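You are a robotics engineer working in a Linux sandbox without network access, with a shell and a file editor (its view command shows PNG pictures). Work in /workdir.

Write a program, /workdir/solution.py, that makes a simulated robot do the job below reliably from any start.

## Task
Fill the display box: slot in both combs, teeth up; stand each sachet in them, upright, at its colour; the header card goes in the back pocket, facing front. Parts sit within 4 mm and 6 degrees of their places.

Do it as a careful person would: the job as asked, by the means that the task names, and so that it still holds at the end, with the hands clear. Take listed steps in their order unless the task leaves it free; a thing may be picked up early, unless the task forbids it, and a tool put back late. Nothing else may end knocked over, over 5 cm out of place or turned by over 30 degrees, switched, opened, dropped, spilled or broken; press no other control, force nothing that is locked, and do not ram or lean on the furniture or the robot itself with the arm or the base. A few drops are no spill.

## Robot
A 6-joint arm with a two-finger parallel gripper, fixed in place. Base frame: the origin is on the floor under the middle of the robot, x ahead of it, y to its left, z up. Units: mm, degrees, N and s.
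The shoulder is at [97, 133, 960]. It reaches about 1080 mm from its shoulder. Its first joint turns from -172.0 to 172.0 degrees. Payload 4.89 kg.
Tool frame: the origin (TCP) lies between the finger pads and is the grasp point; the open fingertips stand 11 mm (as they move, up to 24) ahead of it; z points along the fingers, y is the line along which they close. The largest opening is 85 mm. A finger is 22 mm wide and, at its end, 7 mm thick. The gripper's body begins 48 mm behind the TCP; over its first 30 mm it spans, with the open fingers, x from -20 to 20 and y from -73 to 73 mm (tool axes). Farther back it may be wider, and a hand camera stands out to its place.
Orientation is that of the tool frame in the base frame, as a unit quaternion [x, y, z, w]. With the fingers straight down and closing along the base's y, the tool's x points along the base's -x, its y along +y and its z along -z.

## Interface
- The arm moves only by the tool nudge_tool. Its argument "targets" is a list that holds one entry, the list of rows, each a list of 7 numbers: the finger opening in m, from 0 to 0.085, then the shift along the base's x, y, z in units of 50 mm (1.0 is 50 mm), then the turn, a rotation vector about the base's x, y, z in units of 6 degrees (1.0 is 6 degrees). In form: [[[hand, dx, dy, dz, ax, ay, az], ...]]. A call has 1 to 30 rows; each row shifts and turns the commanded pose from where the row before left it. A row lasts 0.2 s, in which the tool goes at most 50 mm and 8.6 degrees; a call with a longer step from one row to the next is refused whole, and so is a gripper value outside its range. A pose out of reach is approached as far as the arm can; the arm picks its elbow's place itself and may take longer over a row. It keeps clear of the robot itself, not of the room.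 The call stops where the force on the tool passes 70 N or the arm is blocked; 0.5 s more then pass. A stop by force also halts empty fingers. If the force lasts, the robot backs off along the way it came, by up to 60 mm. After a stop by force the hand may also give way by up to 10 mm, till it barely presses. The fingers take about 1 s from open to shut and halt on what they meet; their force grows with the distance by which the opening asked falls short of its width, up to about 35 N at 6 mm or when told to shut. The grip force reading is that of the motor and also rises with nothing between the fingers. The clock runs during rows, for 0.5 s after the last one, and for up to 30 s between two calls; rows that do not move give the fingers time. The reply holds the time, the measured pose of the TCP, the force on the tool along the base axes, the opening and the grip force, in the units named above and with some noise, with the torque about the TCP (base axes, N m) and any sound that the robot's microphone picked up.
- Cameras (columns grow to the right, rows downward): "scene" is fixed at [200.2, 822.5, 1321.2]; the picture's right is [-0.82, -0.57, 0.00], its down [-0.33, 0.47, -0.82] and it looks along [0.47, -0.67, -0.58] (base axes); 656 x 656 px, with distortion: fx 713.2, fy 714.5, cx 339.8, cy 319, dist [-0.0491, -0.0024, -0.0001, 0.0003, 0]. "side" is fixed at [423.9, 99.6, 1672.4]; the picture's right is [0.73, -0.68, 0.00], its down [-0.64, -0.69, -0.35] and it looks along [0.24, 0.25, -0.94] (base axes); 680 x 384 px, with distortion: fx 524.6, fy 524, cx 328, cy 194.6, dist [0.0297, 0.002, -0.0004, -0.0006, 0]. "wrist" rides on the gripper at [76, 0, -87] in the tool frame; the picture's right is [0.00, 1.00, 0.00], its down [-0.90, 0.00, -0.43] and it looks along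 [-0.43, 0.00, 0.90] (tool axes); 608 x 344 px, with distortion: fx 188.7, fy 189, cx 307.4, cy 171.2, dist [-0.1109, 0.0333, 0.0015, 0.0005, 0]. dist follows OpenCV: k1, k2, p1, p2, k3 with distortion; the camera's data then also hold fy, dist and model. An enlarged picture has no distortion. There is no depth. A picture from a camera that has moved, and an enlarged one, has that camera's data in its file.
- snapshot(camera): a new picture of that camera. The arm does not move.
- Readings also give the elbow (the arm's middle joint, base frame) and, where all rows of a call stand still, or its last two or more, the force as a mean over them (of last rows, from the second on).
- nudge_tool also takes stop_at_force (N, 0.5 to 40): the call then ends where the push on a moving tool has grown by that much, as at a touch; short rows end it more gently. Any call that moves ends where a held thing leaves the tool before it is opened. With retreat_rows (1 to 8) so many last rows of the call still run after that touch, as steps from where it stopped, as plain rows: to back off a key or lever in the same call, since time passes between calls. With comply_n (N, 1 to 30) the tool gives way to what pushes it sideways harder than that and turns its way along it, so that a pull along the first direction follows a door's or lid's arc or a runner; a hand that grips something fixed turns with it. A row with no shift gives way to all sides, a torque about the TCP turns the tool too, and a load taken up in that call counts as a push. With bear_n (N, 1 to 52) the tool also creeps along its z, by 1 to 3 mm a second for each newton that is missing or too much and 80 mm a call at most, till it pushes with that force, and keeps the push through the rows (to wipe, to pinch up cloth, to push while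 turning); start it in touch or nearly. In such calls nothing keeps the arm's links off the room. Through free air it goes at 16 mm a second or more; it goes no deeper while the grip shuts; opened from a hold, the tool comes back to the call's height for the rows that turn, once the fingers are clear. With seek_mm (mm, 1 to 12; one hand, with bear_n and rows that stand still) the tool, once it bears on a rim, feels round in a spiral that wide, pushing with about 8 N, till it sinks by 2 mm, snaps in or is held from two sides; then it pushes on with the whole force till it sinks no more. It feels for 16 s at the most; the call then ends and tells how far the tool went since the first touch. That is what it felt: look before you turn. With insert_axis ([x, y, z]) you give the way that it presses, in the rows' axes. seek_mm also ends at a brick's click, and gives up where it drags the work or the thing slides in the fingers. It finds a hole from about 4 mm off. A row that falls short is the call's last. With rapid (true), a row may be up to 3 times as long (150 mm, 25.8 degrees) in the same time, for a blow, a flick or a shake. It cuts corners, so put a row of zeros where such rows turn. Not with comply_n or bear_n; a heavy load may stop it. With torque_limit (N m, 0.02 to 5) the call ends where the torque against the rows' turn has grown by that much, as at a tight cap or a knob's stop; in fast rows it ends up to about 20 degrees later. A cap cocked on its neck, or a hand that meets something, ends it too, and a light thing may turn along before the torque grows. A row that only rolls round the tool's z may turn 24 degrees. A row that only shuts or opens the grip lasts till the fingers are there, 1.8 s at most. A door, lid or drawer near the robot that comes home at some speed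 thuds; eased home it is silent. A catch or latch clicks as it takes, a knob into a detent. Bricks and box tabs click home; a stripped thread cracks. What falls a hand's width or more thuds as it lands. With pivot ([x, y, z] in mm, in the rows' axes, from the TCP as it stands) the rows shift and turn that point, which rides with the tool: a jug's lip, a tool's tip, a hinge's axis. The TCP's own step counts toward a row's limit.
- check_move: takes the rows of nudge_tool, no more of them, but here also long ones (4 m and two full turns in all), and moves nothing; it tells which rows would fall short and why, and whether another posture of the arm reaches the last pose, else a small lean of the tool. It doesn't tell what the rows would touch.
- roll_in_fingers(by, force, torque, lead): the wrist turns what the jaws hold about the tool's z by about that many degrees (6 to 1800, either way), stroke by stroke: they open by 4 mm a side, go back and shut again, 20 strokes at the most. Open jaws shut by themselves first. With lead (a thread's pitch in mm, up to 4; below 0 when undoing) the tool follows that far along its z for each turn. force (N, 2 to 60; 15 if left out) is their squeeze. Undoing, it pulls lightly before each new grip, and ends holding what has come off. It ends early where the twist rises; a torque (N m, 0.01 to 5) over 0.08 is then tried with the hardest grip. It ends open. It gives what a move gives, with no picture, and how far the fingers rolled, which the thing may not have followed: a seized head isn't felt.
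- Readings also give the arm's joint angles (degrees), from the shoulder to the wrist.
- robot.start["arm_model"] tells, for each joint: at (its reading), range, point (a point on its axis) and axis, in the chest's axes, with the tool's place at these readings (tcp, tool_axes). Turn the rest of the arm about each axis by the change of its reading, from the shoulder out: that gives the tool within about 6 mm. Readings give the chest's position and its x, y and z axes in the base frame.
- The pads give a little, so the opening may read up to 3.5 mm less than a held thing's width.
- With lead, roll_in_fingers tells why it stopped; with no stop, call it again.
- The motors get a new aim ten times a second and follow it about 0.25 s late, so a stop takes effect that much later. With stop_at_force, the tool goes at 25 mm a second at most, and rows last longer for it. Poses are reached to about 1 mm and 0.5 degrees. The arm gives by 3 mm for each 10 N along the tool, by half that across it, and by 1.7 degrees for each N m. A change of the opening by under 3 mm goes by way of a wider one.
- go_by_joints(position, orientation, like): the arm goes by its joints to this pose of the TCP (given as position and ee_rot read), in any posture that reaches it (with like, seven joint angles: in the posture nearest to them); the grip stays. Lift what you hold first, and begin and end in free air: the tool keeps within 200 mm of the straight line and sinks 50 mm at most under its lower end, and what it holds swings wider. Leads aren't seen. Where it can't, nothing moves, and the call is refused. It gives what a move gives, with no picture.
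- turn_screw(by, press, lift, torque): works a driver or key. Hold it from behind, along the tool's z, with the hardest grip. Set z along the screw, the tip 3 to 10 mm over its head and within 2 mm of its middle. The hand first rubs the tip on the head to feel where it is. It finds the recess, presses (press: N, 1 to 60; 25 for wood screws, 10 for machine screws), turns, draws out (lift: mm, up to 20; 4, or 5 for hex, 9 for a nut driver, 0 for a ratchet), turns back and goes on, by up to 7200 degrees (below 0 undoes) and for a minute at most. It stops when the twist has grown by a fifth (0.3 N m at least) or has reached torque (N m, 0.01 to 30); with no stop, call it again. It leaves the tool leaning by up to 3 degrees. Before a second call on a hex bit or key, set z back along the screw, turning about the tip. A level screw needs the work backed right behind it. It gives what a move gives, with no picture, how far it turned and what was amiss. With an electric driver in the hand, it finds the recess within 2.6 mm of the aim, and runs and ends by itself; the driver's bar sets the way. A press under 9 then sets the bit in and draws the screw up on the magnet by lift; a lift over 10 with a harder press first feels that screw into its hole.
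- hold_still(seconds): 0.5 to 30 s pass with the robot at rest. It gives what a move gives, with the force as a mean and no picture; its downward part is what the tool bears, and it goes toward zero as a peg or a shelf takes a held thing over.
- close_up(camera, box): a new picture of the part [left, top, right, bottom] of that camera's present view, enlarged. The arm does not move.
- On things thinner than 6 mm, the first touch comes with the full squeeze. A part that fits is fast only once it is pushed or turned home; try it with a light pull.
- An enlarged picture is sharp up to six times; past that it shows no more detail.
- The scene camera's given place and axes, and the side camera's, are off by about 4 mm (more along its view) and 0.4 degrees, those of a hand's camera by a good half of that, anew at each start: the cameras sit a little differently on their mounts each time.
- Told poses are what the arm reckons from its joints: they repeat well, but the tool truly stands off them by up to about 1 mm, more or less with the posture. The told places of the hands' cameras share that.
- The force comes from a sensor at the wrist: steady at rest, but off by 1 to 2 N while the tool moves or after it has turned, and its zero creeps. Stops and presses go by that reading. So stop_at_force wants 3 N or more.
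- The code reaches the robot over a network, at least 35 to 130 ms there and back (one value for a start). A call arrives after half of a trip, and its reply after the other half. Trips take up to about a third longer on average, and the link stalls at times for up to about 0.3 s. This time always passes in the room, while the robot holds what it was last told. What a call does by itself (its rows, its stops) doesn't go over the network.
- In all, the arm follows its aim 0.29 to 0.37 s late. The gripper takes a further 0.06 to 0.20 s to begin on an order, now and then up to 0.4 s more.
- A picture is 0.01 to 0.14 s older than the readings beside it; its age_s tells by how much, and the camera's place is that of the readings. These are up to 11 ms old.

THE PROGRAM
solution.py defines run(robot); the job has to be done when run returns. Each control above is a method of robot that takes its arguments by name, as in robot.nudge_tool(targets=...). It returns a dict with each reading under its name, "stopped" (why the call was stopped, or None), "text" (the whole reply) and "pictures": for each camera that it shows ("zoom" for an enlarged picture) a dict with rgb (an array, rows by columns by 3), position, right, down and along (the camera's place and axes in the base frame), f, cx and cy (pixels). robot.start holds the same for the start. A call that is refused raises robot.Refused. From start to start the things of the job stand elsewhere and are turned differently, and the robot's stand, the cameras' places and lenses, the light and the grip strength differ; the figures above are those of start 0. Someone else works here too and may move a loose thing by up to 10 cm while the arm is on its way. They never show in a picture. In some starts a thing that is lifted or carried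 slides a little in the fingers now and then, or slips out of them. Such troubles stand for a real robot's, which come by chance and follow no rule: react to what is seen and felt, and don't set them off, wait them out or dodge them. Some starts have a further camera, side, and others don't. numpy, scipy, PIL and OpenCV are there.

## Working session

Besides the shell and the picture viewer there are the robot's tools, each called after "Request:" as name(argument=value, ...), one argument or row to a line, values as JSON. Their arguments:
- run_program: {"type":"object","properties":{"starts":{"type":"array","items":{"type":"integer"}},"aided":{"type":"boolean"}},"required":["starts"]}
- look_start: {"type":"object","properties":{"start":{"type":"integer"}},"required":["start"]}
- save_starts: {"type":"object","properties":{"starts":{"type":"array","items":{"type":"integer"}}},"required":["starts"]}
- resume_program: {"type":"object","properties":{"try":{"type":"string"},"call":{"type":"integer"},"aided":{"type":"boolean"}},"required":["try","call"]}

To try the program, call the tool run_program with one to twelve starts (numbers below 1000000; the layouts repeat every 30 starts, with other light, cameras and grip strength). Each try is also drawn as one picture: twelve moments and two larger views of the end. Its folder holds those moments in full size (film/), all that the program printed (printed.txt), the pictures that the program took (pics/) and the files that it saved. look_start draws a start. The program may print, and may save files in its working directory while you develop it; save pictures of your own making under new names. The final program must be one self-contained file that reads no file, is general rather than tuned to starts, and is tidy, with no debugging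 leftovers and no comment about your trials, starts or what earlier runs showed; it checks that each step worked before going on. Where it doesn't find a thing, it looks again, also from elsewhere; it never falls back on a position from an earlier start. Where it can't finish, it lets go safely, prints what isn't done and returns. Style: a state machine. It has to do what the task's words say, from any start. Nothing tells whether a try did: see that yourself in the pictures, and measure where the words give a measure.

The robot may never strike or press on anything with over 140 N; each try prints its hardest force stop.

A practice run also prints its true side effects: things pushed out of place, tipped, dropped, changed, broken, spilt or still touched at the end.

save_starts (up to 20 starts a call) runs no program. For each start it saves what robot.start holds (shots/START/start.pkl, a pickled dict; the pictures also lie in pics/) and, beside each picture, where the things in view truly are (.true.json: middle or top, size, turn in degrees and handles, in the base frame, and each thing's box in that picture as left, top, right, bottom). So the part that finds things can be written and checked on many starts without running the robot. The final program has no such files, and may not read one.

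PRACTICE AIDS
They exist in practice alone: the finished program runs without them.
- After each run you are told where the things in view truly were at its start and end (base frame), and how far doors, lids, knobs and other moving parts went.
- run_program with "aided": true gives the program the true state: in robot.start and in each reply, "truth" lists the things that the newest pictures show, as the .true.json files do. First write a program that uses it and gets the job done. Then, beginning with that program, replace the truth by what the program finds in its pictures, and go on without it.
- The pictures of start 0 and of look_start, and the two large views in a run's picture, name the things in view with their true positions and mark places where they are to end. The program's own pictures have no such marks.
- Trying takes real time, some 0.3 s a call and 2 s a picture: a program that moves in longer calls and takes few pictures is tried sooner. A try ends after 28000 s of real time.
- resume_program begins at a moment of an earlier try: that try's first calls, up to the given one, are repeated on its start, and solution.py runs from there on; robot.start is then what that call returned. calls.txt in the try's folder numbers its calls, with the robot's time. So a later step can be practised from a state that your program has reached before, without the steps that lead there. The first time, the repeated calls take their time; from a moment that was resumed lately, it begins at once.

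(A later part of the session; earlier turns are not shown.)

```bash
cd /workdir/dev; wc -l p[0-9]_* monitor.py; ls; ls /workdir/runs | tail -20; sed -n 300,400p /workdir/runs/028_start145/log.txt | cut -c1-260
```

```text
   68 p1_geometry.py
  188 p2_shapes.py
  213 p3_fit.py
  198 p4_find.py
   77 p5_fallen.py
  152 p6_arm.py
  186 p7_plan.py
  556 p8_job.py
   93 monitor.py
 1731 total
aided1.py
base.py
build.py
bundle.py
cal0.pkl
cases.py
devlib.py
e1.py
e2.py
e3.py
e4.py
e5.py
explore2.py
explore3.py
finals.py
fits.py
geo.py
m1.py
m2.py
monitor.py
p1_geometry.py
p2_shapes.py
p3_fit.py
p4_find.py
p5_fallen.py
p6_arm.py
p7_plan.py
p8_job.py
probe.py
reach.py
reach2.py
rep.py
rep2.py
show.py
slides.py
sub.py
t1.py
t10.py
t11.py
t12.py
t13.py
t14.py
t15.py
t16.py
t17.py
t18.py
t19.py
t2.py
t20.py
t21.py
t22.py
t23.py
t24.py
t25.py
t26.py
t27.py
t28.py
t29.py
t3.py
t30.py
t31.py
t32.py
t33.py
t34.py
t35.py
t36.py
t37.py
t38.py
t39.py
t4.py
t40.py
t41.py
t5.py
t6.py
t7.py
t8.py
t9.py
tile.py
x_card.py
x_drop.py
x_lean.py
x_quick.py
027_start122
027_start123
027_start124
027_start125
027_start126
027_start127
027_start128
027_start129
028_start140
028_start141
028_start142
028_start143
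028_start144
028_start145
028_start146
028_start147
028_start148
028_start149
028_start150
028_start151
      miss [ 0.2  0.1 -0.5] [-0.26, -0.18, 0.02]
    #115 shot 35 f 456
  fit display box v1 agree 0.95 colour 0.82 moved [ 0.1 -0.  -0.  -0.   0.  -0. ] err [-0.1 -0.4 -0.1] yaw -0.2 tilt 0/0.0
STATE insert green sachet | green sachet in slot 3 cpu 22
    #116 t202 n7 d[  0.1  -0.1 -56.2] -> [699.1, 466.4, 859.1] F[-0.3, 0.2, 0.1] T[-0.05, -0.05, 0.02] w5.2 q7 -20 
      miss [ 0.3 -0.2  0.3] [-0.11, -0.24, 0.0]
    #117 shot 36 f 379
  fit display box v1 agree 0.96 colour 1.00 moved [-0.2  0.   0.1 -0.  -0.   0. ] err [-0.3 -0.3 -0. ] yaw -0.2 tilt 0/0.0
    #118 t203 n1 d[-0.1  0.3  0.1] -> [699.1, 466.4, 859.2] F[-0.3, 0.3, 0.2] T[-0.07, -0.06, 0.02] w5.2 q7 -20 
      miss [ 0.4 -0.4  0.3] [-0.11, -0.24, 0.02]
    #119 t208 n22 d[ -0.    0.1 -25.9] -> [699.3, 466.7, 832.8] F[0.2, -0.4, -0.3] T[0.06, 0.01, 0.0] w5.2 q7 -20 
      miss [ 0.  -0.3  0.7] [-0.11, -0.24, 0.02]
    #120 t211 n8 d[ -0.1   0.1 -22.8] -> [699.4, 466.3, 813.3] F[-0.3, 0.3, 0.3] T[-0.06, -0.04, -0.01] w5.2 q7 -20 stopped in row 8: the force on the tool changed by as much as was asked; the commanded pose now lies on the ro
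STATE release green sachet | green sachet in slot 3 cpu 22
    #121 t212 n1 d[ 1.9 -1.9 -0.1] -> [700.5, 465.4, 813.3] F[0.3, 0.7, -0.4] T[-0.1, 0.05, -0.02] w5.2 q7 -20 
      miss [-0.1  1.3 -0. ] [-0.0, 0.03, -0.1]
    #122 t213 n3 d[0. 0. 0.] -> [701.3, 465.1, 813.4] F[0.0, 0.2, -0.4] T[-0.03, 0.02, -0.02] w8.1 q7 -20 
    #123 t214 n4 d[ 1.2 -1.3 50. ] -> [702.2, 464.1, 862.8] F[0.1, 0.3, -0.6] T[-0.04, 0.01, -0.02] w8.1 q7 -20 
      miss [-0.3  0.6  0.5] [-0.11, -0.03, 0.05]
STATE check green sachet | green sachet in slot 3 cpu 22
    #124 t216 n4 d[ 29.  -28.    8.7] -> [731.1, 435.6, 871.7] F[-0.4, 0.3, -0.6] T[-0.05, -0.05, -0.01] w8.1 q7 -22 
      miss [0.2 0.1 0.1] [0.26, -0.02, 0.02]
    #125 shot 37 f 374
  fit display box v1 agree 0.85 colour 0.89 moved [-0.1 -0.  -0.  -0.   0.  -0.1] err [-0.4 -0.4 -0.1] yaw -0.2 tilt 0/0.0
  fit green sachet v1 agree 0.92 colour 0.95 moved [ 0.1 -0.2  0.5 -0.2  0.   0. ] err [-0.6 -0.7 -0. ] yaw -0.2 tilt 0/0.2
STATE choose green sachet | green sachet in slot 3 cpu 22
STATE approach yellow sachet | yellow sachet in slot 4 cpu 22
  grip (array([ 0.,  0., 78.]), array([ 0., -0.,  0.]), 0)
    #126 t219 n9 d[-231.7  122.8   -8.5] -> [499.3, 558.4, 863.2] F[-0.4, 0.4, 0.4] T[-0.07, -0.05, -0.02] w22.0 q7 6 
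      miss [0.2 0.1 0.1] [0.18, 0.18, -0.14]
    #127 shot 38 f 379
  fit yellow sachet v1 agree 0.85 colour 1.00 moved [-0.4  0.8  0.5  0.4  0.  -0.1] err [-1.1 -0.7  0.7] yaw -0.7 tilt 0/0.9
STATE grasp yellow sachet | yellow sachet in slot 4 cpu 23
    #128 t221 n4 d[-26.7  37.  -18.5] -> [472.4, 595.4, 844.4] F[-0.2, 0.8, 0.4] T[-0.13, -0.01, -0.03] w22.0 q7 9 
      miss [0.3 0.2 0.4] [0.18, 0.18, -0.26]
    #129 t224 n5 d[  0.1   0.  -41.9] -> [472.7, 595.4, 802.4] F[0.1, -0.6, -0.1] T[0.08, 0.01, 0.02] w22.0 q7 9 
      miss [0.  0.  0.4] [0.18, 0.18, -0.26]
    #130 t226 n3 d[0. 0. 0.] -> [472.6, 595.4, 802.3] F[-0.4, -0.1, 0.0] T[0.13, 0.01, 0.03] w5.2 q7 10 
STATE lift yellow sachet | yellow sachet in slot 4 cpu 23
    #131 t227 n3 d[-0.1 -0.  29.7] -> [472.8, 595.3, 832.2] F[0.2, -0.2, -0.8] T[0.03, 0.05, 0.0] w5.2 q7 10 
      miss [-0.1 -0.2  0.1] [0.11, 0.03, 0.14]
    #132 t228 n3 d[-0.1  0.  70. ] -> [472.7, 595.5, 902.4] F[0.2, -0.4, -0.6] T[0.06, 0.04, 0.01] w2.9 q7 10 
      miss [-0.1  0.  -0.1] [0.11, 0.03, 0.14]
PRINT the yellow sachet slid in the fingers
STATE put_back yellow sachet | yellow sachet in slot 4 cpu 23
    #133 t230 n30 d[ -0.   -0.  -58.7] -> [472.9, 595.6, 900.8] F[0.5, 0.0, 0.5] T[0.02, 0.06, -0.01] w0.0 q7 10 stopped in row 3: the held thing left the tool; the commanded pose is now the measured one
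PRINT put_back: stopped in row 3: the held thing left the tool; the commanded pose is now the measured one
STATE recover yellow sachet | yellow sachet in slot 4 cpu 23
    #134 t231 n3 d[0. 0. 0.] -> [472.8, 595.6, 900.9] F[0.4, 0.0, 0.4] T[0.0, 0.05, -0.01] w6.0 q7 10 
    #135 t232 n2 d[-0.1  0.  18.6] -> [473.0, 595.4, 919.6] F[-0.6, 0.4, 0.1] T[-0.05, -0.09, -0.01] w6.0 q7 10 
      miss [-0.  -0.3 -0.2] [0.0, -0.0, -0.0]
STATE seek yellow sachet | yellow sachet in slot 4 cpu 23
    #136 t233 n1 d[ 0.1 -0.2  0.1] -> [472.9, 595.3, 919.6] F[-0.1, 0.2, 0.0] T[-0.03, -0.02, -0.01] w6.0 q7 10 
      miss [ 0.1 -0.   0. ] [0.0, -0.0, -0.0]
    #137 t236 n11 d[ 280.4 -133.9   79.8] -> [753.8, 461.3, 999.1] F[0.0, 0.0, -0.2] T[0.01, 0.0, 0.0] w85.2 q7 -21 
      miss [-0.1 -0.4  0.3] [-0.04, 0.11, -0.04]
    #138 shot 39 f 209
  fit display box v1 agree 0.97 colour 0.86 moved [ 0.5 -0.6  0.1  0.  -0.   0.1] err [ 0.1 -1.  -0. ] yaw -0.2 tilt 0/0.0
    #139 t238 n4 d[-71.3  26.5 -39.9] -> [682.5, 488.2, 960.0] F[-0.1, 0.0, 0.4] T[0.03, -0.03, 0.01] w85.2 q7 -18 
      miss [-0.4 -0.1 -0.5] [-0.11, -0.04, 0.05]
    #140 shot 40 f 451
    #141 t240 n6 d[100.4 -97.6  -0.1] -> [782.6, 390.2, 959.3] F[-0.2, 0.4, 0.1] T[-0.05, -0.03, -0.03] w85.2 q7 -27 
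      miss [ 0.2 -0.1  0.2] [-0.11, -0.04, 0.05]
    #142 shot 41 f 452
    #143 t244 n15 d[-416.9  295.4  -20. ] -> [364.5, 685.7, 939.7] F[0.2, -0.2, 0.4] T[0.02, 0.0, 0.01] w85.2 q7 10 
      miss [ 0.9  0.9 -0.2] [-0.11, -0.04, 0.05]
    #144 shot 42 f 203
    #145 t247 n7 d[  38.1 -162.1   -0.1] -> [403.3, 523.2, 939.9] F[0.0, 0.3, 0.0] T[-0.04, -0.01, 0.01] w85.2 q7 -1 
      miss [ 0.4 -0.2 -0.4] [-0.11, -0.04, 0.05]
    #146 shot 43 f 194
    #147 t249 n7 d[163.2 -32.8  -0.1] -> [566.7, 490.3, 939.4] F[-0.3, -0.1, 0.0] T[0.01, -0.06, 0.01] w85.2 q7 -13 
      miss [ 0.2 -0.3  0.1] [-0.11, -0.04, 0.05]
    #148 shot 44 f 204
    #149 t251 n6 d[-51.7 147.8   0. ] -> [514.6, 638.6, 939.3] F[0.5, -0.4, -0.2] T[0.08, 0.06, 0.0] w85.2 q7 -1 
      miss [0.1 0.4 0.2] [-0.04, 0.11, 0.05]
    #150 shot 45 f 219
  fit yellow sachet v4 agree 0.23 colour 0.47 moved [ 1.1 -3.4 -0.2  2.6 -0.  -0.4] err [-1.6 14.2 13.5] yaw -0.2 tilt 90/2.6
  fit yellow sachet v4 agree 0.16 colour 0.60 moved [ 2.  -0.7  0.4  2.9  0.   0.1] err [-6.5  8.7 14.2] yaw 0.2 tilt 90/2.9
  fit yellow sachet v4 agree 0.16 colour 0.45 moved [ 0.1 -0.7 -0.2  4.5 -0.  -0.1] err [-8.4 15.5 13.4] yaw 0.0 tilt 90/4.5
  fit yellow sachet v4 agree 0.05 colour 0.09 moved [ 3.3 12.6 -0.   2.7 -0.   0.6] err [-4.8 38.3 13.7] yaw 0.8 tilt 90/2.6
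  fit yellow sachet v4 agree 0.27 colour 0.70 moved [-5.  -7.3  0.4 -1.8  0.   0.1] err [-1.5  5.4 14.2] yaw 0.2 tilt 90/1.8
  fit yellow sachet v4 agree 0.26 colour 0.53 moved [-5.  -8.9 -0.3 -1.3 -0.  -0.2] err [-1.6 11.5 13.4] yaw -0.1 tilt 90/1.4
  fit yellow sachet v4 agree 0.04 colour 0.07 moved [ 4.6 13.6  0.1  3.4 -0.  -0.1] err [ 8.  38.7 13.8] yaw 0.1 tilt 90/3.3
  fit yellow sachet v4 agree 0.97 colour 0.97 moved [ 0.7  0.9  0.7  0.2 -0.9  4.6] err [ 1.1 -0.3  0.5] yaw -179.9 tilt 90/88.4
  fit yellow sachet v4 agree 0.66 colour 0.90 moved [ 1.3  1.4  0.6  1.5 -1.4 -4.6] err [ -1.2 -22.4   1.2] yaw 0.5 tilt 90/88.7
PRINT found 0.97 [484.9 580.6 751.5] yaw 35 tilt 89 lean 88 z [747. 756.] err [ 1.1 -0.3  0.5] yaw 0.1 tilt 90/88.4 cpu 11
STATE retrieve yellow sachet | yellow sachet in slot 4 cpu 35
  pinch None cpu 0
PRINT the fingers have no way to the fallen yellow sachet
STATE choose yellow sachet | yellow sachet in slot 4 cpu 35
STATE approach yellow sachet | yellow sachet in slot 4 cpu 35
  grip (array([ 0.,  0., 78.]), array([ 0., -0.,  0.]), 0)
    #151 t265 n7 d[  36.2 -152.6  -78.7] -> [551.0, 486.5, 860.3] F[-0.1, -0.1, 1.0] T[0.0, -0.04, 0.0] w22.0 q7 -2 
      miss [-0.3  0.5  0.4] [0.14, -0.07, -0.08]
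    #152 shot 46 f 374
  fit yellow sachet v1 agree 0.72 colour 0.70 moved [ 0.4 -2.2  0.1 -1.5  0.  -0.6] err [0.1 1.1 0.3] yaw -0.1 tilt 0/0.5
  fit yellow sachet v1 agree 0.34 colour 0.00 moved [-2.  -6.5  0.1 -0.6  0.  -0.3] err [ -8.2 -11.8  -0.2] yaw 0.2 tilt 0/1.3
  fit yellow sachet v1 agree 0.72 colour 0.70 moved [ 6.4 -2.2  0.1 -1.5  0.  -0.6] err [0.1 1.1 0.3] yaw -0.1 tilt 0/0.4
  fit yellow sachet v1 agree 0.33 colour 0.64 moved [  0.1 -13.1   0.4  -3.5  -0.   -0.7] err [-6.1 -0.4  0.4] yaw -0.2 tilt 0/1.6
  fit yellow sachet v1 agree 0.72 colour 0.70 moved [-5.6  5.9  0.1 -1.4  0.  -0.6] err [0.1 1.1 0.3] yaw -0.1 tilt 0/0.5
  fit yellow sachet v1 agree 0.45 colour 0.00 moved [ 1.7  8.3  0.  -0.1  0.  -0.3] err [ 7.4 10.7  0.6] yaw 0.2 tilt 0/1.8
```

```bash
cd /workdir/dev; cat p8_job.py
```

```text
# ---------------------------------------------------------------- the job

TABLE_HEIGHTS = np.arange(660.0, 781.0, 20.0)
SURVEY_SPOTS = ((-260, -60), (-140, -210), (140, -210), (260, -90),
                (-380, -170), (-200, 20), (0, -120), (360, -190))
SURVEY_STANCES = ((90, 280), (55, 250), (125, 300))
SEEK_SPOTS, SEEK_RADIUS = ((-140, -40), (0, -130), (140, -40), (0, 30)), 160.0
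MAX_ATTEMPTS, MAX_SEARCHES, MAX_MISHAPS = 6, 5, 30
TOUCH_FORCE, FIRST_LIFT, SAFE_HEIGHT = 4.0, 30.0, 200.0
EMPTY_WIDTH, SEAM_WIDTH, WIDTH_CHANGE = 0.8, 4.3, 0.25
SEAM_SLIDE, MAX_SLIDE, MAX_PIVOT, EARLY_TOUCH = 20.0, 8.0, 3.0, 2.0
SEARCH_STEPS = (0, 0, 1, -1, 2, -2)
BOX_YIELD, PARTING_LEAN = 0.7, 2.0
SHIFT_LIMIT, ANGLE_LIMIT = 4.0 + 1.5, 6.0 + 2.0     # what the task allows, and the scatter of a measurement


@dataclass
class Handling:
    """How the part at hand is taken to its place, and how far that has got."""
    grip: np.ndarray                # the tool's planned pose in the part's frame
    turn: float                     # of the part in its place
    origin: np.ndarray = None       # the part's pose in its rack
    grasped: np.ndarray = None      # the part's pose in the tool's frame as the fingers shut
    width: float = None             # between the fingers then
    released: np.ndarray = None     # the tool's pose as it let go in the box
    delivered: bool = False
    box_confirmed: bool = False
    retaken: bool = False
    jams: int = 0
    searches: int = 0


class Job:
    """The state machine. Each state is a method that returns the next state."""

    def __init__(self, robot):
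        self.robot, self.arm = robot, Arm(robot)
        self.box, self.places = None, []
        self.waiting, self.filled = [], {}      # the parts in the racks, and the part in each place
        self.fallen = []
        self.place = self.part = self.handling = None
        self.attempts, self.mishaps = Counter(), 0
        self.stances = itertools.cycle(SURVEY_STANCES)

    def run(self):
        state = self.find_box
        while state:
            try:
                state = state()
            except (Mishap, self.robot.Refused) as mishap:
                print(f"{state.__name__}: {mishap}")
                self.mishaps += 1
                if self.mishaps < MAX_MISHAPS:
                    state = self.recover
                else:
                    state = self.give_up if self.mishaps < MAX_MISHAPS + 3 else self.report

    # -- what is known

    @property
    def holding(self):
        return self.part is not None and self.part.holder is self.arm

    @property
    def lost(self):
        """Whether the part at hand has been lifted and is now neither held nor seen anywhere."""
        lifted = self.handling is not None and self.handling.origin is not None
        return lifted and self.part not in self.bodies

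    @property
    def standing(self):
        return [self.box, *self.filled.values(), *self.waiting, *self.fallen] if self.box else []

    @property
    def bodies(self):
        return self.standing + [self.part] * self.holding

    @property
    def kind(self):
        return KINDS[self.part.shape]

    @property
    def target(self):
        return self.box.pose @ self.place.local @ pose(rz=self.handling.turn)

    @property
    def front(self):
        """The box's frame, turned if need be so that y points away from the robot."""
        away = self.box.pose[:2, 1] @ (self.box.pose[:2, 3] - SHOULDER[:2]) > 0
        return self.box.pose @ pose(rz=0 if away else 180)

    def empty_places(self):
        return [place for place in self.places if place not in self.filled]

    def blocked(self, place):
        """Whether a fallen sachet lies in the way into the place."""
        points = transform(self.box.pose @ place.local, place.shape.skin())
        return any(body.distance(np.r_[points, points + 80 * Z]) < 8 for body in self.fallen)

    def open_places(self):
        """The empty places of the earliest step that can still be worked on."""
        empty = self.empty_places()
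        if any(place.shape is COMB for place in empty):
            empty = [place for place in empty if place.shape is not SACHET]
        empty = [place for place in empty if self.attempts[place] < MAX_ATTEMPTS and not self.blocked(place)]
        return [place for place in empty if place.shape is empty[0].shape]

    def missing(self):
        """How many parts of each sort have not been found, the card first: it would pass for a green sachet."""
        wanted = Counter((place.shape, place.colour) for place in reversed(self.empty_places()))
        return wanted - Counter((part.shape, part.colour) for part in self.waiting + self.fallen)

    # -- moving and looking

    def outline(self):
        """Points, in the tool's frame, on the hand and on what it holds."""
        points = [WRIST_SKIN, hand_shape(self.arm.opening).skin(12.0)]
        if self.holding:
            points.append(transform(self.part.local, self.part.shape.skin(8.0)))
        return np.concatenate(points)

    def travel(self, goal):
        self.arm.move(*route(self.arm.aim, goal, self.outline(), self.standing), rest=1)

    def rise(self):
        height = max(0.0, self.box.pose[2, 3] + SAFE_HEIGHT - self.arm.pose[2, 3])
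        clear = leaned(shifted(self.arm.pose, height * Z), self.arm.pose[:3, 3] - 80 * Z, 15)
        if clear is not None:
            self.arm.move(clear, step=15)

    def look_from(self, tool, pivot, shown):
        """A picture of the points shown from that pose, leaned to be reached and raised to be clear of things."""
        for height in np.arange(0, 100, 20):
            goal = leaned(shifted(tool, height * Z), pivot, 45)
            if goal is not None and clearance([goal], self.outline(), self.standing) > 10:
                self.travel(goal)
                return self.arm.look(shown)
        raise Mishap("the camera cannot get to its place")

    def look_down(self, point, yaw, height, shown, pitch=0.0):
        return self.look_from(pose(*point, rz=yaw) @ pose(ry=-pitch) @ pose(30, 0, height) @ DOWN, point, shown)

    def look_around(self, point, yaw, height, span):
        return self.look_down(point, yaw, height, point + grid((-span, span), (-span, span), (0, 100)))

    def look_beside(self, part, tool, side):
        """A picture of a standing part from just over the grasp, a little to one side of its plane."""
        step = side * KINDS[part.shape].side_step * part.pose[:3, 1]
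        return self.look_from(shifted(tool, step + 60 * Z), tool[:3, 3] - 60 * Z, part.corners())

    def look_facing(self, part, side):
        """A picture of one face of a standing part, with both its ends."""
        foot = upright(part)
        point = transform(foot, (0, side * 0.5 * part.shape.size[2], 0))
        return self.look_down(point, heading(foot) - side * 90, part.shape.size[2] + 100, part.corners())

    def look_into_box(self):
        """Two pictures of all that is in the box, which is searched for if it is not where it was."""
        if not self.search_box(self.look_around(self.box.pose[:3, 3], heading(self.front) + 90, 280, 220)):
            self.search_box(self.look_around(self.box.pose[:3, 3], heading(self.front) + 45, 280, 220))
        return [self.look_down(transform(self.front, (x, -30, 0)), heading(self.front) + 90, 240,
                               self.box.corners() + 40 * Z) for x in (-70, 70)]

    def search_box(self, view):
        """Refit the box in a view that shows it whole; search the view if it is not where it was."""
        believed = self.box.pose
        if measure(self.box, [view], self.bodies, 14.0):
            return True
        pattern = pattern_of(self.box) + [(colour, weight / SLOTS, transform(place.local, points))
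                                          for place, part in self.filled.items() if place.shape is not COMB
                                          for colour, weight, points in pattern_of(part)]
        for _, matrix in candidates(pattern, [view], believed[:3, 3], 160, heading(believed) + np.arange(-60, 61, 3), 3.0, 4):
            self.box.pose = matrix
            if measure(self.box, [view], self.bodies, 14.0):
                return True
        self.box.pose = believed
        return False

    def box_is_there(self):
        return measure(self.box, [self.arm.look(self.box.corners())], self.bodies) or self.handling.box_confirmed

    def confirm(self, place, views):
        """Count the place as filled only if its part is seen in it, in the views or else from close by."""
        part = self.filled.setdefault(place, place.occupant(self.box))

        def sits(views):
            part.local = place.local
            if not measure(part, views, self.bodies):
                return False
            shift, angle = misplacement(part, self.box.pose @ place.local)
            return shift < SHIFT_LIMIT and angle < ANGLE_LIMIT

        if views and sits(views):
            return True
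        for side in np.array([1, -1]) * near_side(part):
            view = self.look_facing(place.occupant(self.box), side)
            measure(self.box, [view], self.bodies, 8.0)
            if sits([view]):
                return True
        del self.filled[place]
        return False

    # -- the part in the hand

    def check_grip(self):
        if not EMPTY_WIDTH < self.arm.width < self.kind.width + 2.0:
            raise Mishap(f"the {self.part.name} is not between the fingers")

    def take_hold(self, tool):
        if self.arm.move(tool, step=10, touch=1.5 * TOUCH_FORCE):
            raise Mishap(f"the fingers met something at the {self.part.name}")
        self.arm.set_fingers(0.0)
        self.check_grip()

    def measure_hold(self):
        """Correct the part's pose in the hand, and return how far it has slid down since the grasp.

        A comb is seen. A sachet is felt, for it thins towards its seam. The card shows it only at a touch.
        """
        self.check_grip()
        grasped = self.handling.grasped
        if self.part.shape is SACHET and self.arm.width < SEAM_WIDTH:
            self.part.local = grasped @ pose(z=-SEAM_SLIDE)
        if self.part.shape is COMB:
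            believed, self.part.local = self.part.local, grasped @ pose(z=-11)
            view = self.arm.look(self.part.corners())
            if fit_edges(self.part, [view], [], [(3, 1.5, 14, 0, 9, 0)], (3, 0.7, 15, 0.1, 4, 0.3)) < 0.45:
                self.part.local = believed
        return -twist(inverse(grasped) @ self.part.local)[2]

    def hold_is_firm(self):
        """Whether the part still lies in the fingers as it was grasped."""
        steady = abs(self.arm.width - self.handling.width) < WIDTH_CHANGE
        return self.measure_hold() < MAX_SLIDE and steady

    def has_pivoted(self):
        """Whether the part has turned in the fingers, as a long one does when only its end touches."""
        before = self.part.local
        self.measure_hold()
        return abs(twist(inverse(before) @ self.part.local)[4]) > MAX_PIVOT

    def touched_early(self):
        """Whether a touch came with the part believed over the box. It has slid by that much, which is noted."""
        gap = self.part.corners()[:, 2].min() - self.box.corners()[:, 2].max()
        if gap > EARLY_TOUCH:
            self.part.local = self.part.local @ pose(z=-gap)
        return gap > EARLY_TOUCH

    def over_rack(self, height):
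        """The tool pose that holds the part so high over the floor of the slot that it came from."""
        tool = holding(self.handling.origin, height, inverse(self.part.local), AIR_LEAN)
        if tool is None:
            raise Mishap(f"the rack of the {self.part.name} is out of reach")
        return tool

    def way_in(self):
        tools = placing(self.target, inverse(self.part.local), self.part.shape)
        if tools is None:
            raise Mishap(f"the place of the {self.place.name} is out of reach")
        return tools

    def let_go(self):
        """Open the fingers a little and draw them off the part."""
        self.arm.set_fingers(self.kind.release)
        self.part.attach(None)
        self.arm.move(shifted(self.arm.aim, 50 * self.part.pose[:3, 2]), step=15)

    # -- states

    def find_box(self):
        """Look closely wherever the fixed cameras show stripes, then all round."""
        fixed = [View(picture) for name, picture in self.robot.start["pictures"].items() if name != "wrist"]
        height = np.median(TABLE_HEIGHTS)
        spots = [box.pose[:3, 3] for box in box_candidates(fixed, SHOULDER + 400 * X, 750, [height], 8.0, 2)[:3]]
        spots += [pose(*SHOULDER[:2], height, rz=turn)[:3] @ (700, 0, 0, 1) for turn in (0, 35, -35, 70, -70)]
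        for spot in spots:
            view = self.look_around(spot, bearing(spot), 320, 400)
            for candidate in box_candidates([view], spot, 330, TABLE_HEIGHTS, 4.0)[:2]:
                self.box = face_box(candidate, [view])
                if self.box:
                    return self.calibrate_camera
        return self.report

    def calibrate_camera(self):
        """See the box from several sides to learn how the hand camera really sits."""
        for height in (200, 230):
            views = []
            for turn, pitch in ((180, 0), (120, 35), (60, 35), (0, 0), (90, 0)):
                views.append(self.look_down(self.box.pose[:3, 3], heading(self.front) + turn, height + pitch / 2,
                                            self.box.corners(), pitch))
                if not pitch:
                    self.search_box(views[-1])
            box = face_box(self.box, views[-2:])
            if box and calibrate(box, views, least=3) and calibrate(box, views, least=4):
                self.box, self.places = box, places_in(box)
                return self.survey
        raise Mishap("the pictures of the box do not agree")

    def survey(self):
        """Look round the box from ever more spots, and then from other stances, until every part is found."""
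        self.arm.opening, self.waiting = 85.0, []
        centre = transform(self.front, (0, -60, RACK_FLOOR))
        for turn, height in itertools.islice(self.stances, len(SURVEY_STANCES)):
            views = []
            for spot in SURVEY_SPOTS:
                views.append(self.look_around(transform(self.front, (*spot, 0)), heading(self.front) + turn, height, 330))
                if len(views) >= 4 and len(views) % 2 == 0:
                    for (shape, colour), wanted in self.missing().items():
                        self.waiting += find_standing(shape, colour, wanted, views, centre, 480, self.bodies)
                    if not self.missing():
                        return self.choose
        return self.choose

    def choose(self):
        """Take up the first empty place for which there is a part; after a failure, with another part."""
        places, self.handling = self.open_places(), None
        for place in places:
            suited = [part for part in self.waiting if place.suits(part)]
            if suited:
                self.place, self.part = place, suited[self.attempts[place] % len(suited)]
                self.attempts[place] += 1
                return self.approach
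        self.attempts.update(places * MAX_ATTEMPTS)
        return self.choose if places else self.inspect

    def approach(self):
        """Plan the grip, and measure the part from close by."""
        plan = choose_grip(self.part, self.box.pose @ self.place.local, self.bodies)
        if plan is None:
            raise Mishap(f"no grip on the {self.part.name} reaches its place")
        self.handling, self.arm.opening = Handling(*plan), self.kind.opening
        grasp = upright(self.part) @ self.handling.grip
        nearer = near_side(self.part)
        views = [self.look_facing(self.part, nearer)] if self.part.shape is CARD else []
        for side, enough in ((nearer, SURE_FIT), (-nearer, 0.0)):
            views.append(self.look_beside(self.part, grasp, side))
            if locate(self.part, views, self.bodies) > enough:
                return self.grasp
        raise Mishap(f"the {self.part.name} is not where it was")

    def grasp(self):
        foot, grip = upright(self.part), self.handling.grip
        tools = picking(foot, grip, self.kind)
        if tools is None:
            return self.choose
        over, grasp, _ = tools
        self.travel(over)
        self.take_hold(grasp)
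        in_plane = twist(grip @ inverse(self.arm.pose) @ foot) * (1, 0, 1, 0, 1, 0)
        self.part.holder, self.part.local = self.arm, inverse(grip) @ pose(*in_plane)
        self.handling.grasped, self.handling.origin, self.handling.width = self.part.local, self.part.pose, self.arm.width
        self.waiting.remove(self.part)
        return self.lift

    def lift(self):
        """Draw the part out of its slot; stand it back and take it anew if it does not stay firm in the fingers."""
        for height, step in ((FIRST_LIFT, 10), (self.kind.lifted - RACK_FLOOR, 25)):
            self.arm.move(self.over_rack(height), step=step)
            if not self.hold_is_firm():
                print(f"the {self.part.name} slid in the fingers")
                return self.put_back
        return self.carry

    def carry(self):
        """Bring the part high over its place, and see that the box is still there."""
        self.check_grip()
        self.travel(self.way_in()[0])
        self.handling.delivered = True
        self.measure_hold()
        return self.insert if self.box_is_there() else self.follow_box

    def follow_box(self):
        """Look for the box from higher up, the part still in the hand."""
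        believed = self.box.pose
        for turn in (90, 45):
            if self.search_box(self.look_around(believed[:3, 3], heading(self.front) + turn, 280, 220)):
                self.handling.box_confirmed = norm(twist(inverse(believed) @ self.box.pose)) < 2.0
                return self.go_on
        raise Mishap("the box is not to be seen")

    def go_on(self):
        """After a hitch, bring the part to its place once more if that is still worth trying."""
        self.attempts[self.place] += 1
        in_reach = placing(self.target, inverse(self.part.local), self.part.shape)
        return self.carry if in_reach and self.attempts[self.place] <= MAX_ATTEMPTS else self.put_back

    def insert(self):
        """Line the part up over its slot, feel it through the mouth and lower it until it touches."""
        if self.arm.move(self.way_in()[1], step=10, touch=TOUCH_FORCE, rest=1):
            raise Mishap(f"the {self.part.name} met something over the box")
        if not self.box_is_there():
            return self.follow_box
        if self.handling.jams:
            self.measure_hold()
        aside = SEARCH_STEPS[self.handling.jams] * self.target[:3, :2] @ self.kind.search
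        hover, *entry, through, deep = (shifted(tool, aside) for tool in self.way_in()[1:])
        self.arm.move(hover)
        if entry:
            touched = self.arm.move(entry[0], step=1.2, touch=TOUCH_FORCE)
            if touched and self.touched_early():
                print(f"the {self.part.name} slid in the fingers")
                self.arm.move(hover, step=10)
                return self.put_back
            over = (self.arm.pose[2, 3] - entry[0][2, 3] + 3.0) * Z * touched
            self.arm.move(*(shifted(tool, over) for tool in entry), step=2, touch=2 * TOUCH_FORCE)
        if not (self.arm.move(through, step=1.2, touch=TOUCH_FORCE) or self.has_pivoted()):
            self.arm.move(shifted(deep, -3 * Z), step=3, touch=TOUCH_FORCE)
            self.check_grip()
            return self.release
        print(f"the {self.part.name} caught on the way in")
        self.handling.jams, self.handling.box_confirmed = self.handling.jams + 1, False
        self.arm.move(hover, step=10)
        return self.insert if self.handling.jams < len(SEARCH_STEPS) else self.put_back

    def release(self):
        """Let go. A sachet leans away from the one before it meanwhile, or the finger would tip that over."""
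        if self.part.shape is SACHET:
            self.arm.move(turned(self.arm.aim, self.target[:3, 3], PARTING_LEAN * self.box.pose[:3, 1]))
        self.handling.released = self.arm.aim
        self.box.pose = shifted(self.box.pose, BOX_YIELD * self.kind.sway * near_end(self.target) * self.target[:3, 0])
        self.let_go()
        self.filled[self.place] = self.place.occupant(self.box)
        return self.check

    def check(self):
        """See that the part sits in its place."""
        views = []
        if self.part.shape is not CARD:
            free_side = np.sign(self.part.pose[:3, 1] @ self.box.pose[:3, :3] @ (1, -1, 0))
            views.append(self.look_beside(self.part, self.target @ self.handling.grip, free_side))
            measure(self.box, views, self.bodies)
        if self.confirm(self.place, views):
            return self.choose
        print(f"the {self.place.name} does not sit right")
        return self.seek if self.part.shape is SACHET or self.handling.retaken else self.retake

    def retake(self):
        """Take hold of the part where it was let go, and draw it out of the box for another try."""
        self.handling.retaken, self.arm.opening = True, 2 * self.kind.release
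        self.travel(shifted(self.handling.released, 50 * self.part.pose[:3, 2]))
        self.take_hold(self.handling.released)
        self.part.attach(self.arm)
        self.arm.move(*reversed(self.way_in()[1:-1]), step=5)
        return self.carry

    def put_back(self):
        """Stand the part in the slot that it came from."""
        self.check_grip()
        seat, over = self.over_rack(0), self.over_rack(FIRST_LIFT)
        if norm(self.arm.aim[:2, 3] - over[:2, 3]) > 4:
            self.travel(self.over_rack(self.kind.lifted - RACK_FLOOR))
            self.arm.move(over, step=10, touch=TOUCH_FORCE)
        for step in (0, 1, -1, 0.3):
            aside = step * self.handling.origin[:3, 1]
            if step:
                self.arm.move(shifted(self.arm.aim, 8 * Z), step=4)
                self.arm.move(shifted(seat, aside + (self.arm.aim - seat)[2, 3] * Z), touch=TOUCH_FORCE)
            self.arm.move(shifted(seat, aside - 6 * Z), step=2, touch=TOUCH_FORCE)
            if self.arm.pose[2, 3] < seat[2, 3] + 8:
                break
        self.let_go()
        self.handling.delivered = False
        return self.seek

    def recover(self):
        """Get clear; then go on with the part in the hand, seek it if it is lost, or look afresh."""
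        if not self.places:
            self.box = None
            return self.find_box
        if self.holding and self.arm.width <= EMPTY_WIDTH:
            self.part.attach(None)
        if not self.holding and self.arm.opening == 0:
            self.arm.set_fingers(self.arm.width + 6.0)
        self.rise()
        if self.holding:
            return self.go_on
        if self.part in self.fallen:
            self.fallen.remove(self.part)
        if self.lost and self.handling.searches < MAX_SEARCHES:
            return self.seek
        self.look_into_box()
        return self.survey

    def seek(self):
        """Look round the spot where the part was last known: it may stand in its place or its rack, or lie askew."""
        self.handling.searches += 1
        self.rise()
        self.arm.opening, likeliest = 85.0, self.part.pose
        views = self.look_into_box()
        if self.handling.delivered and self.confirm(self.place, views):
            return self.choose
        for _ in range(2):
            spot = np.r_[likeliest[:2, 3], self.box.pose[2, 3]]
            shown = spot + grid((-SEEK_RADIUS, SEEK_RADIUS), (-SEEK_RADIUS, SEEK_RADIUS), (0, 100))
            views = [self.look_down(spot + self.front[:3, :2] @ offset, heading(self.front) + 90, 220, shown)
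                     for offset in SEEK_SPOTS]
            self.part.pose = self.handling.origin
            if locate(self.part, views, self.bodies) > FAIR_FIT:
                self.waiting.append(self.part)
                return self.choose
            if self.part.shape is not SACHET:
                break
            likeliest, agreement = find_fallen(self.part.colour, views, spot, SEEK_RADIUS, self.bodies)
            self.part.pose = likeliest
            if agreement > FAIR_FIT:
                self.fallen.append(self.part)
                return self.retrieve if self.handling.searches < MAX_SEARCHES else self.choose
        return self.survey

    def retrieve(self):
        """Pinch a fallen sachet where the fingers have room, and draw it out along its plane."""
        plan = choose_pinch(self.part, self.handling.origin, self.bodies)
        if plan is None:
            print(f"the fingers have no way to the fallen {self.part.name}")
            return self.choose
        grip, self.arm.opening, self.handling.origin = plan
        grasp, normal = self.part.pose @ grip, self.part.pose[:3, 1]
        self.travel(grasp @ pose(z=-BACK_OFF))
        self.take_hold(grasp)
        self.fallen.remove(self.part)
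        self.part.holder, self.part.local = self.arm, inverse(grip)
        uphill = Z - normal[2] * normal
        self.arm.move(shifted(self.arm.aim, BACK_OFF * uphill / norm(uphill)), step=8)
        self.check_grip()
        self.travel(self.over_rack(self.kind.lifted - RACK_FLOOR))
        self.arm.move(self.over_rack(FIRST_LIFT), step=10, touch=TOUCH_FORCE)
        return self.put_back

    def inspect(self):
        """Look over all but the combs, which are hidden now; go back to any place that turns out empty."""
        self.arm.opening = 85.0
        views = self.look_into_box()
        for place in [place for place in self.filled if place.shape is not COMB]:
            self.confirm(place, views)
        return self.survey if self.open_places() else self.report

    def give_up(self):
        """Set down what is in the hand, and get clear."""
        if self.holding:
            self.arm.move(shifted(self.arm.aim, (self.box.pose[2, 3] - self.part.pose[2, 3]) * Z), step=3, touch=TOUCH_FORCE)
            self.let_go()
        if self.box:
            self.rise()
        return self.report

    def report(self):
        if not self.places:
            print("Not done: the box was not found.")
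        elif self.empty_places():
            print("Not done:", ", ".join(place.name for place in self.empty_places()))
        else:
            print("The display box is filled.")


def run(robot):
    Job(robot).run()
```

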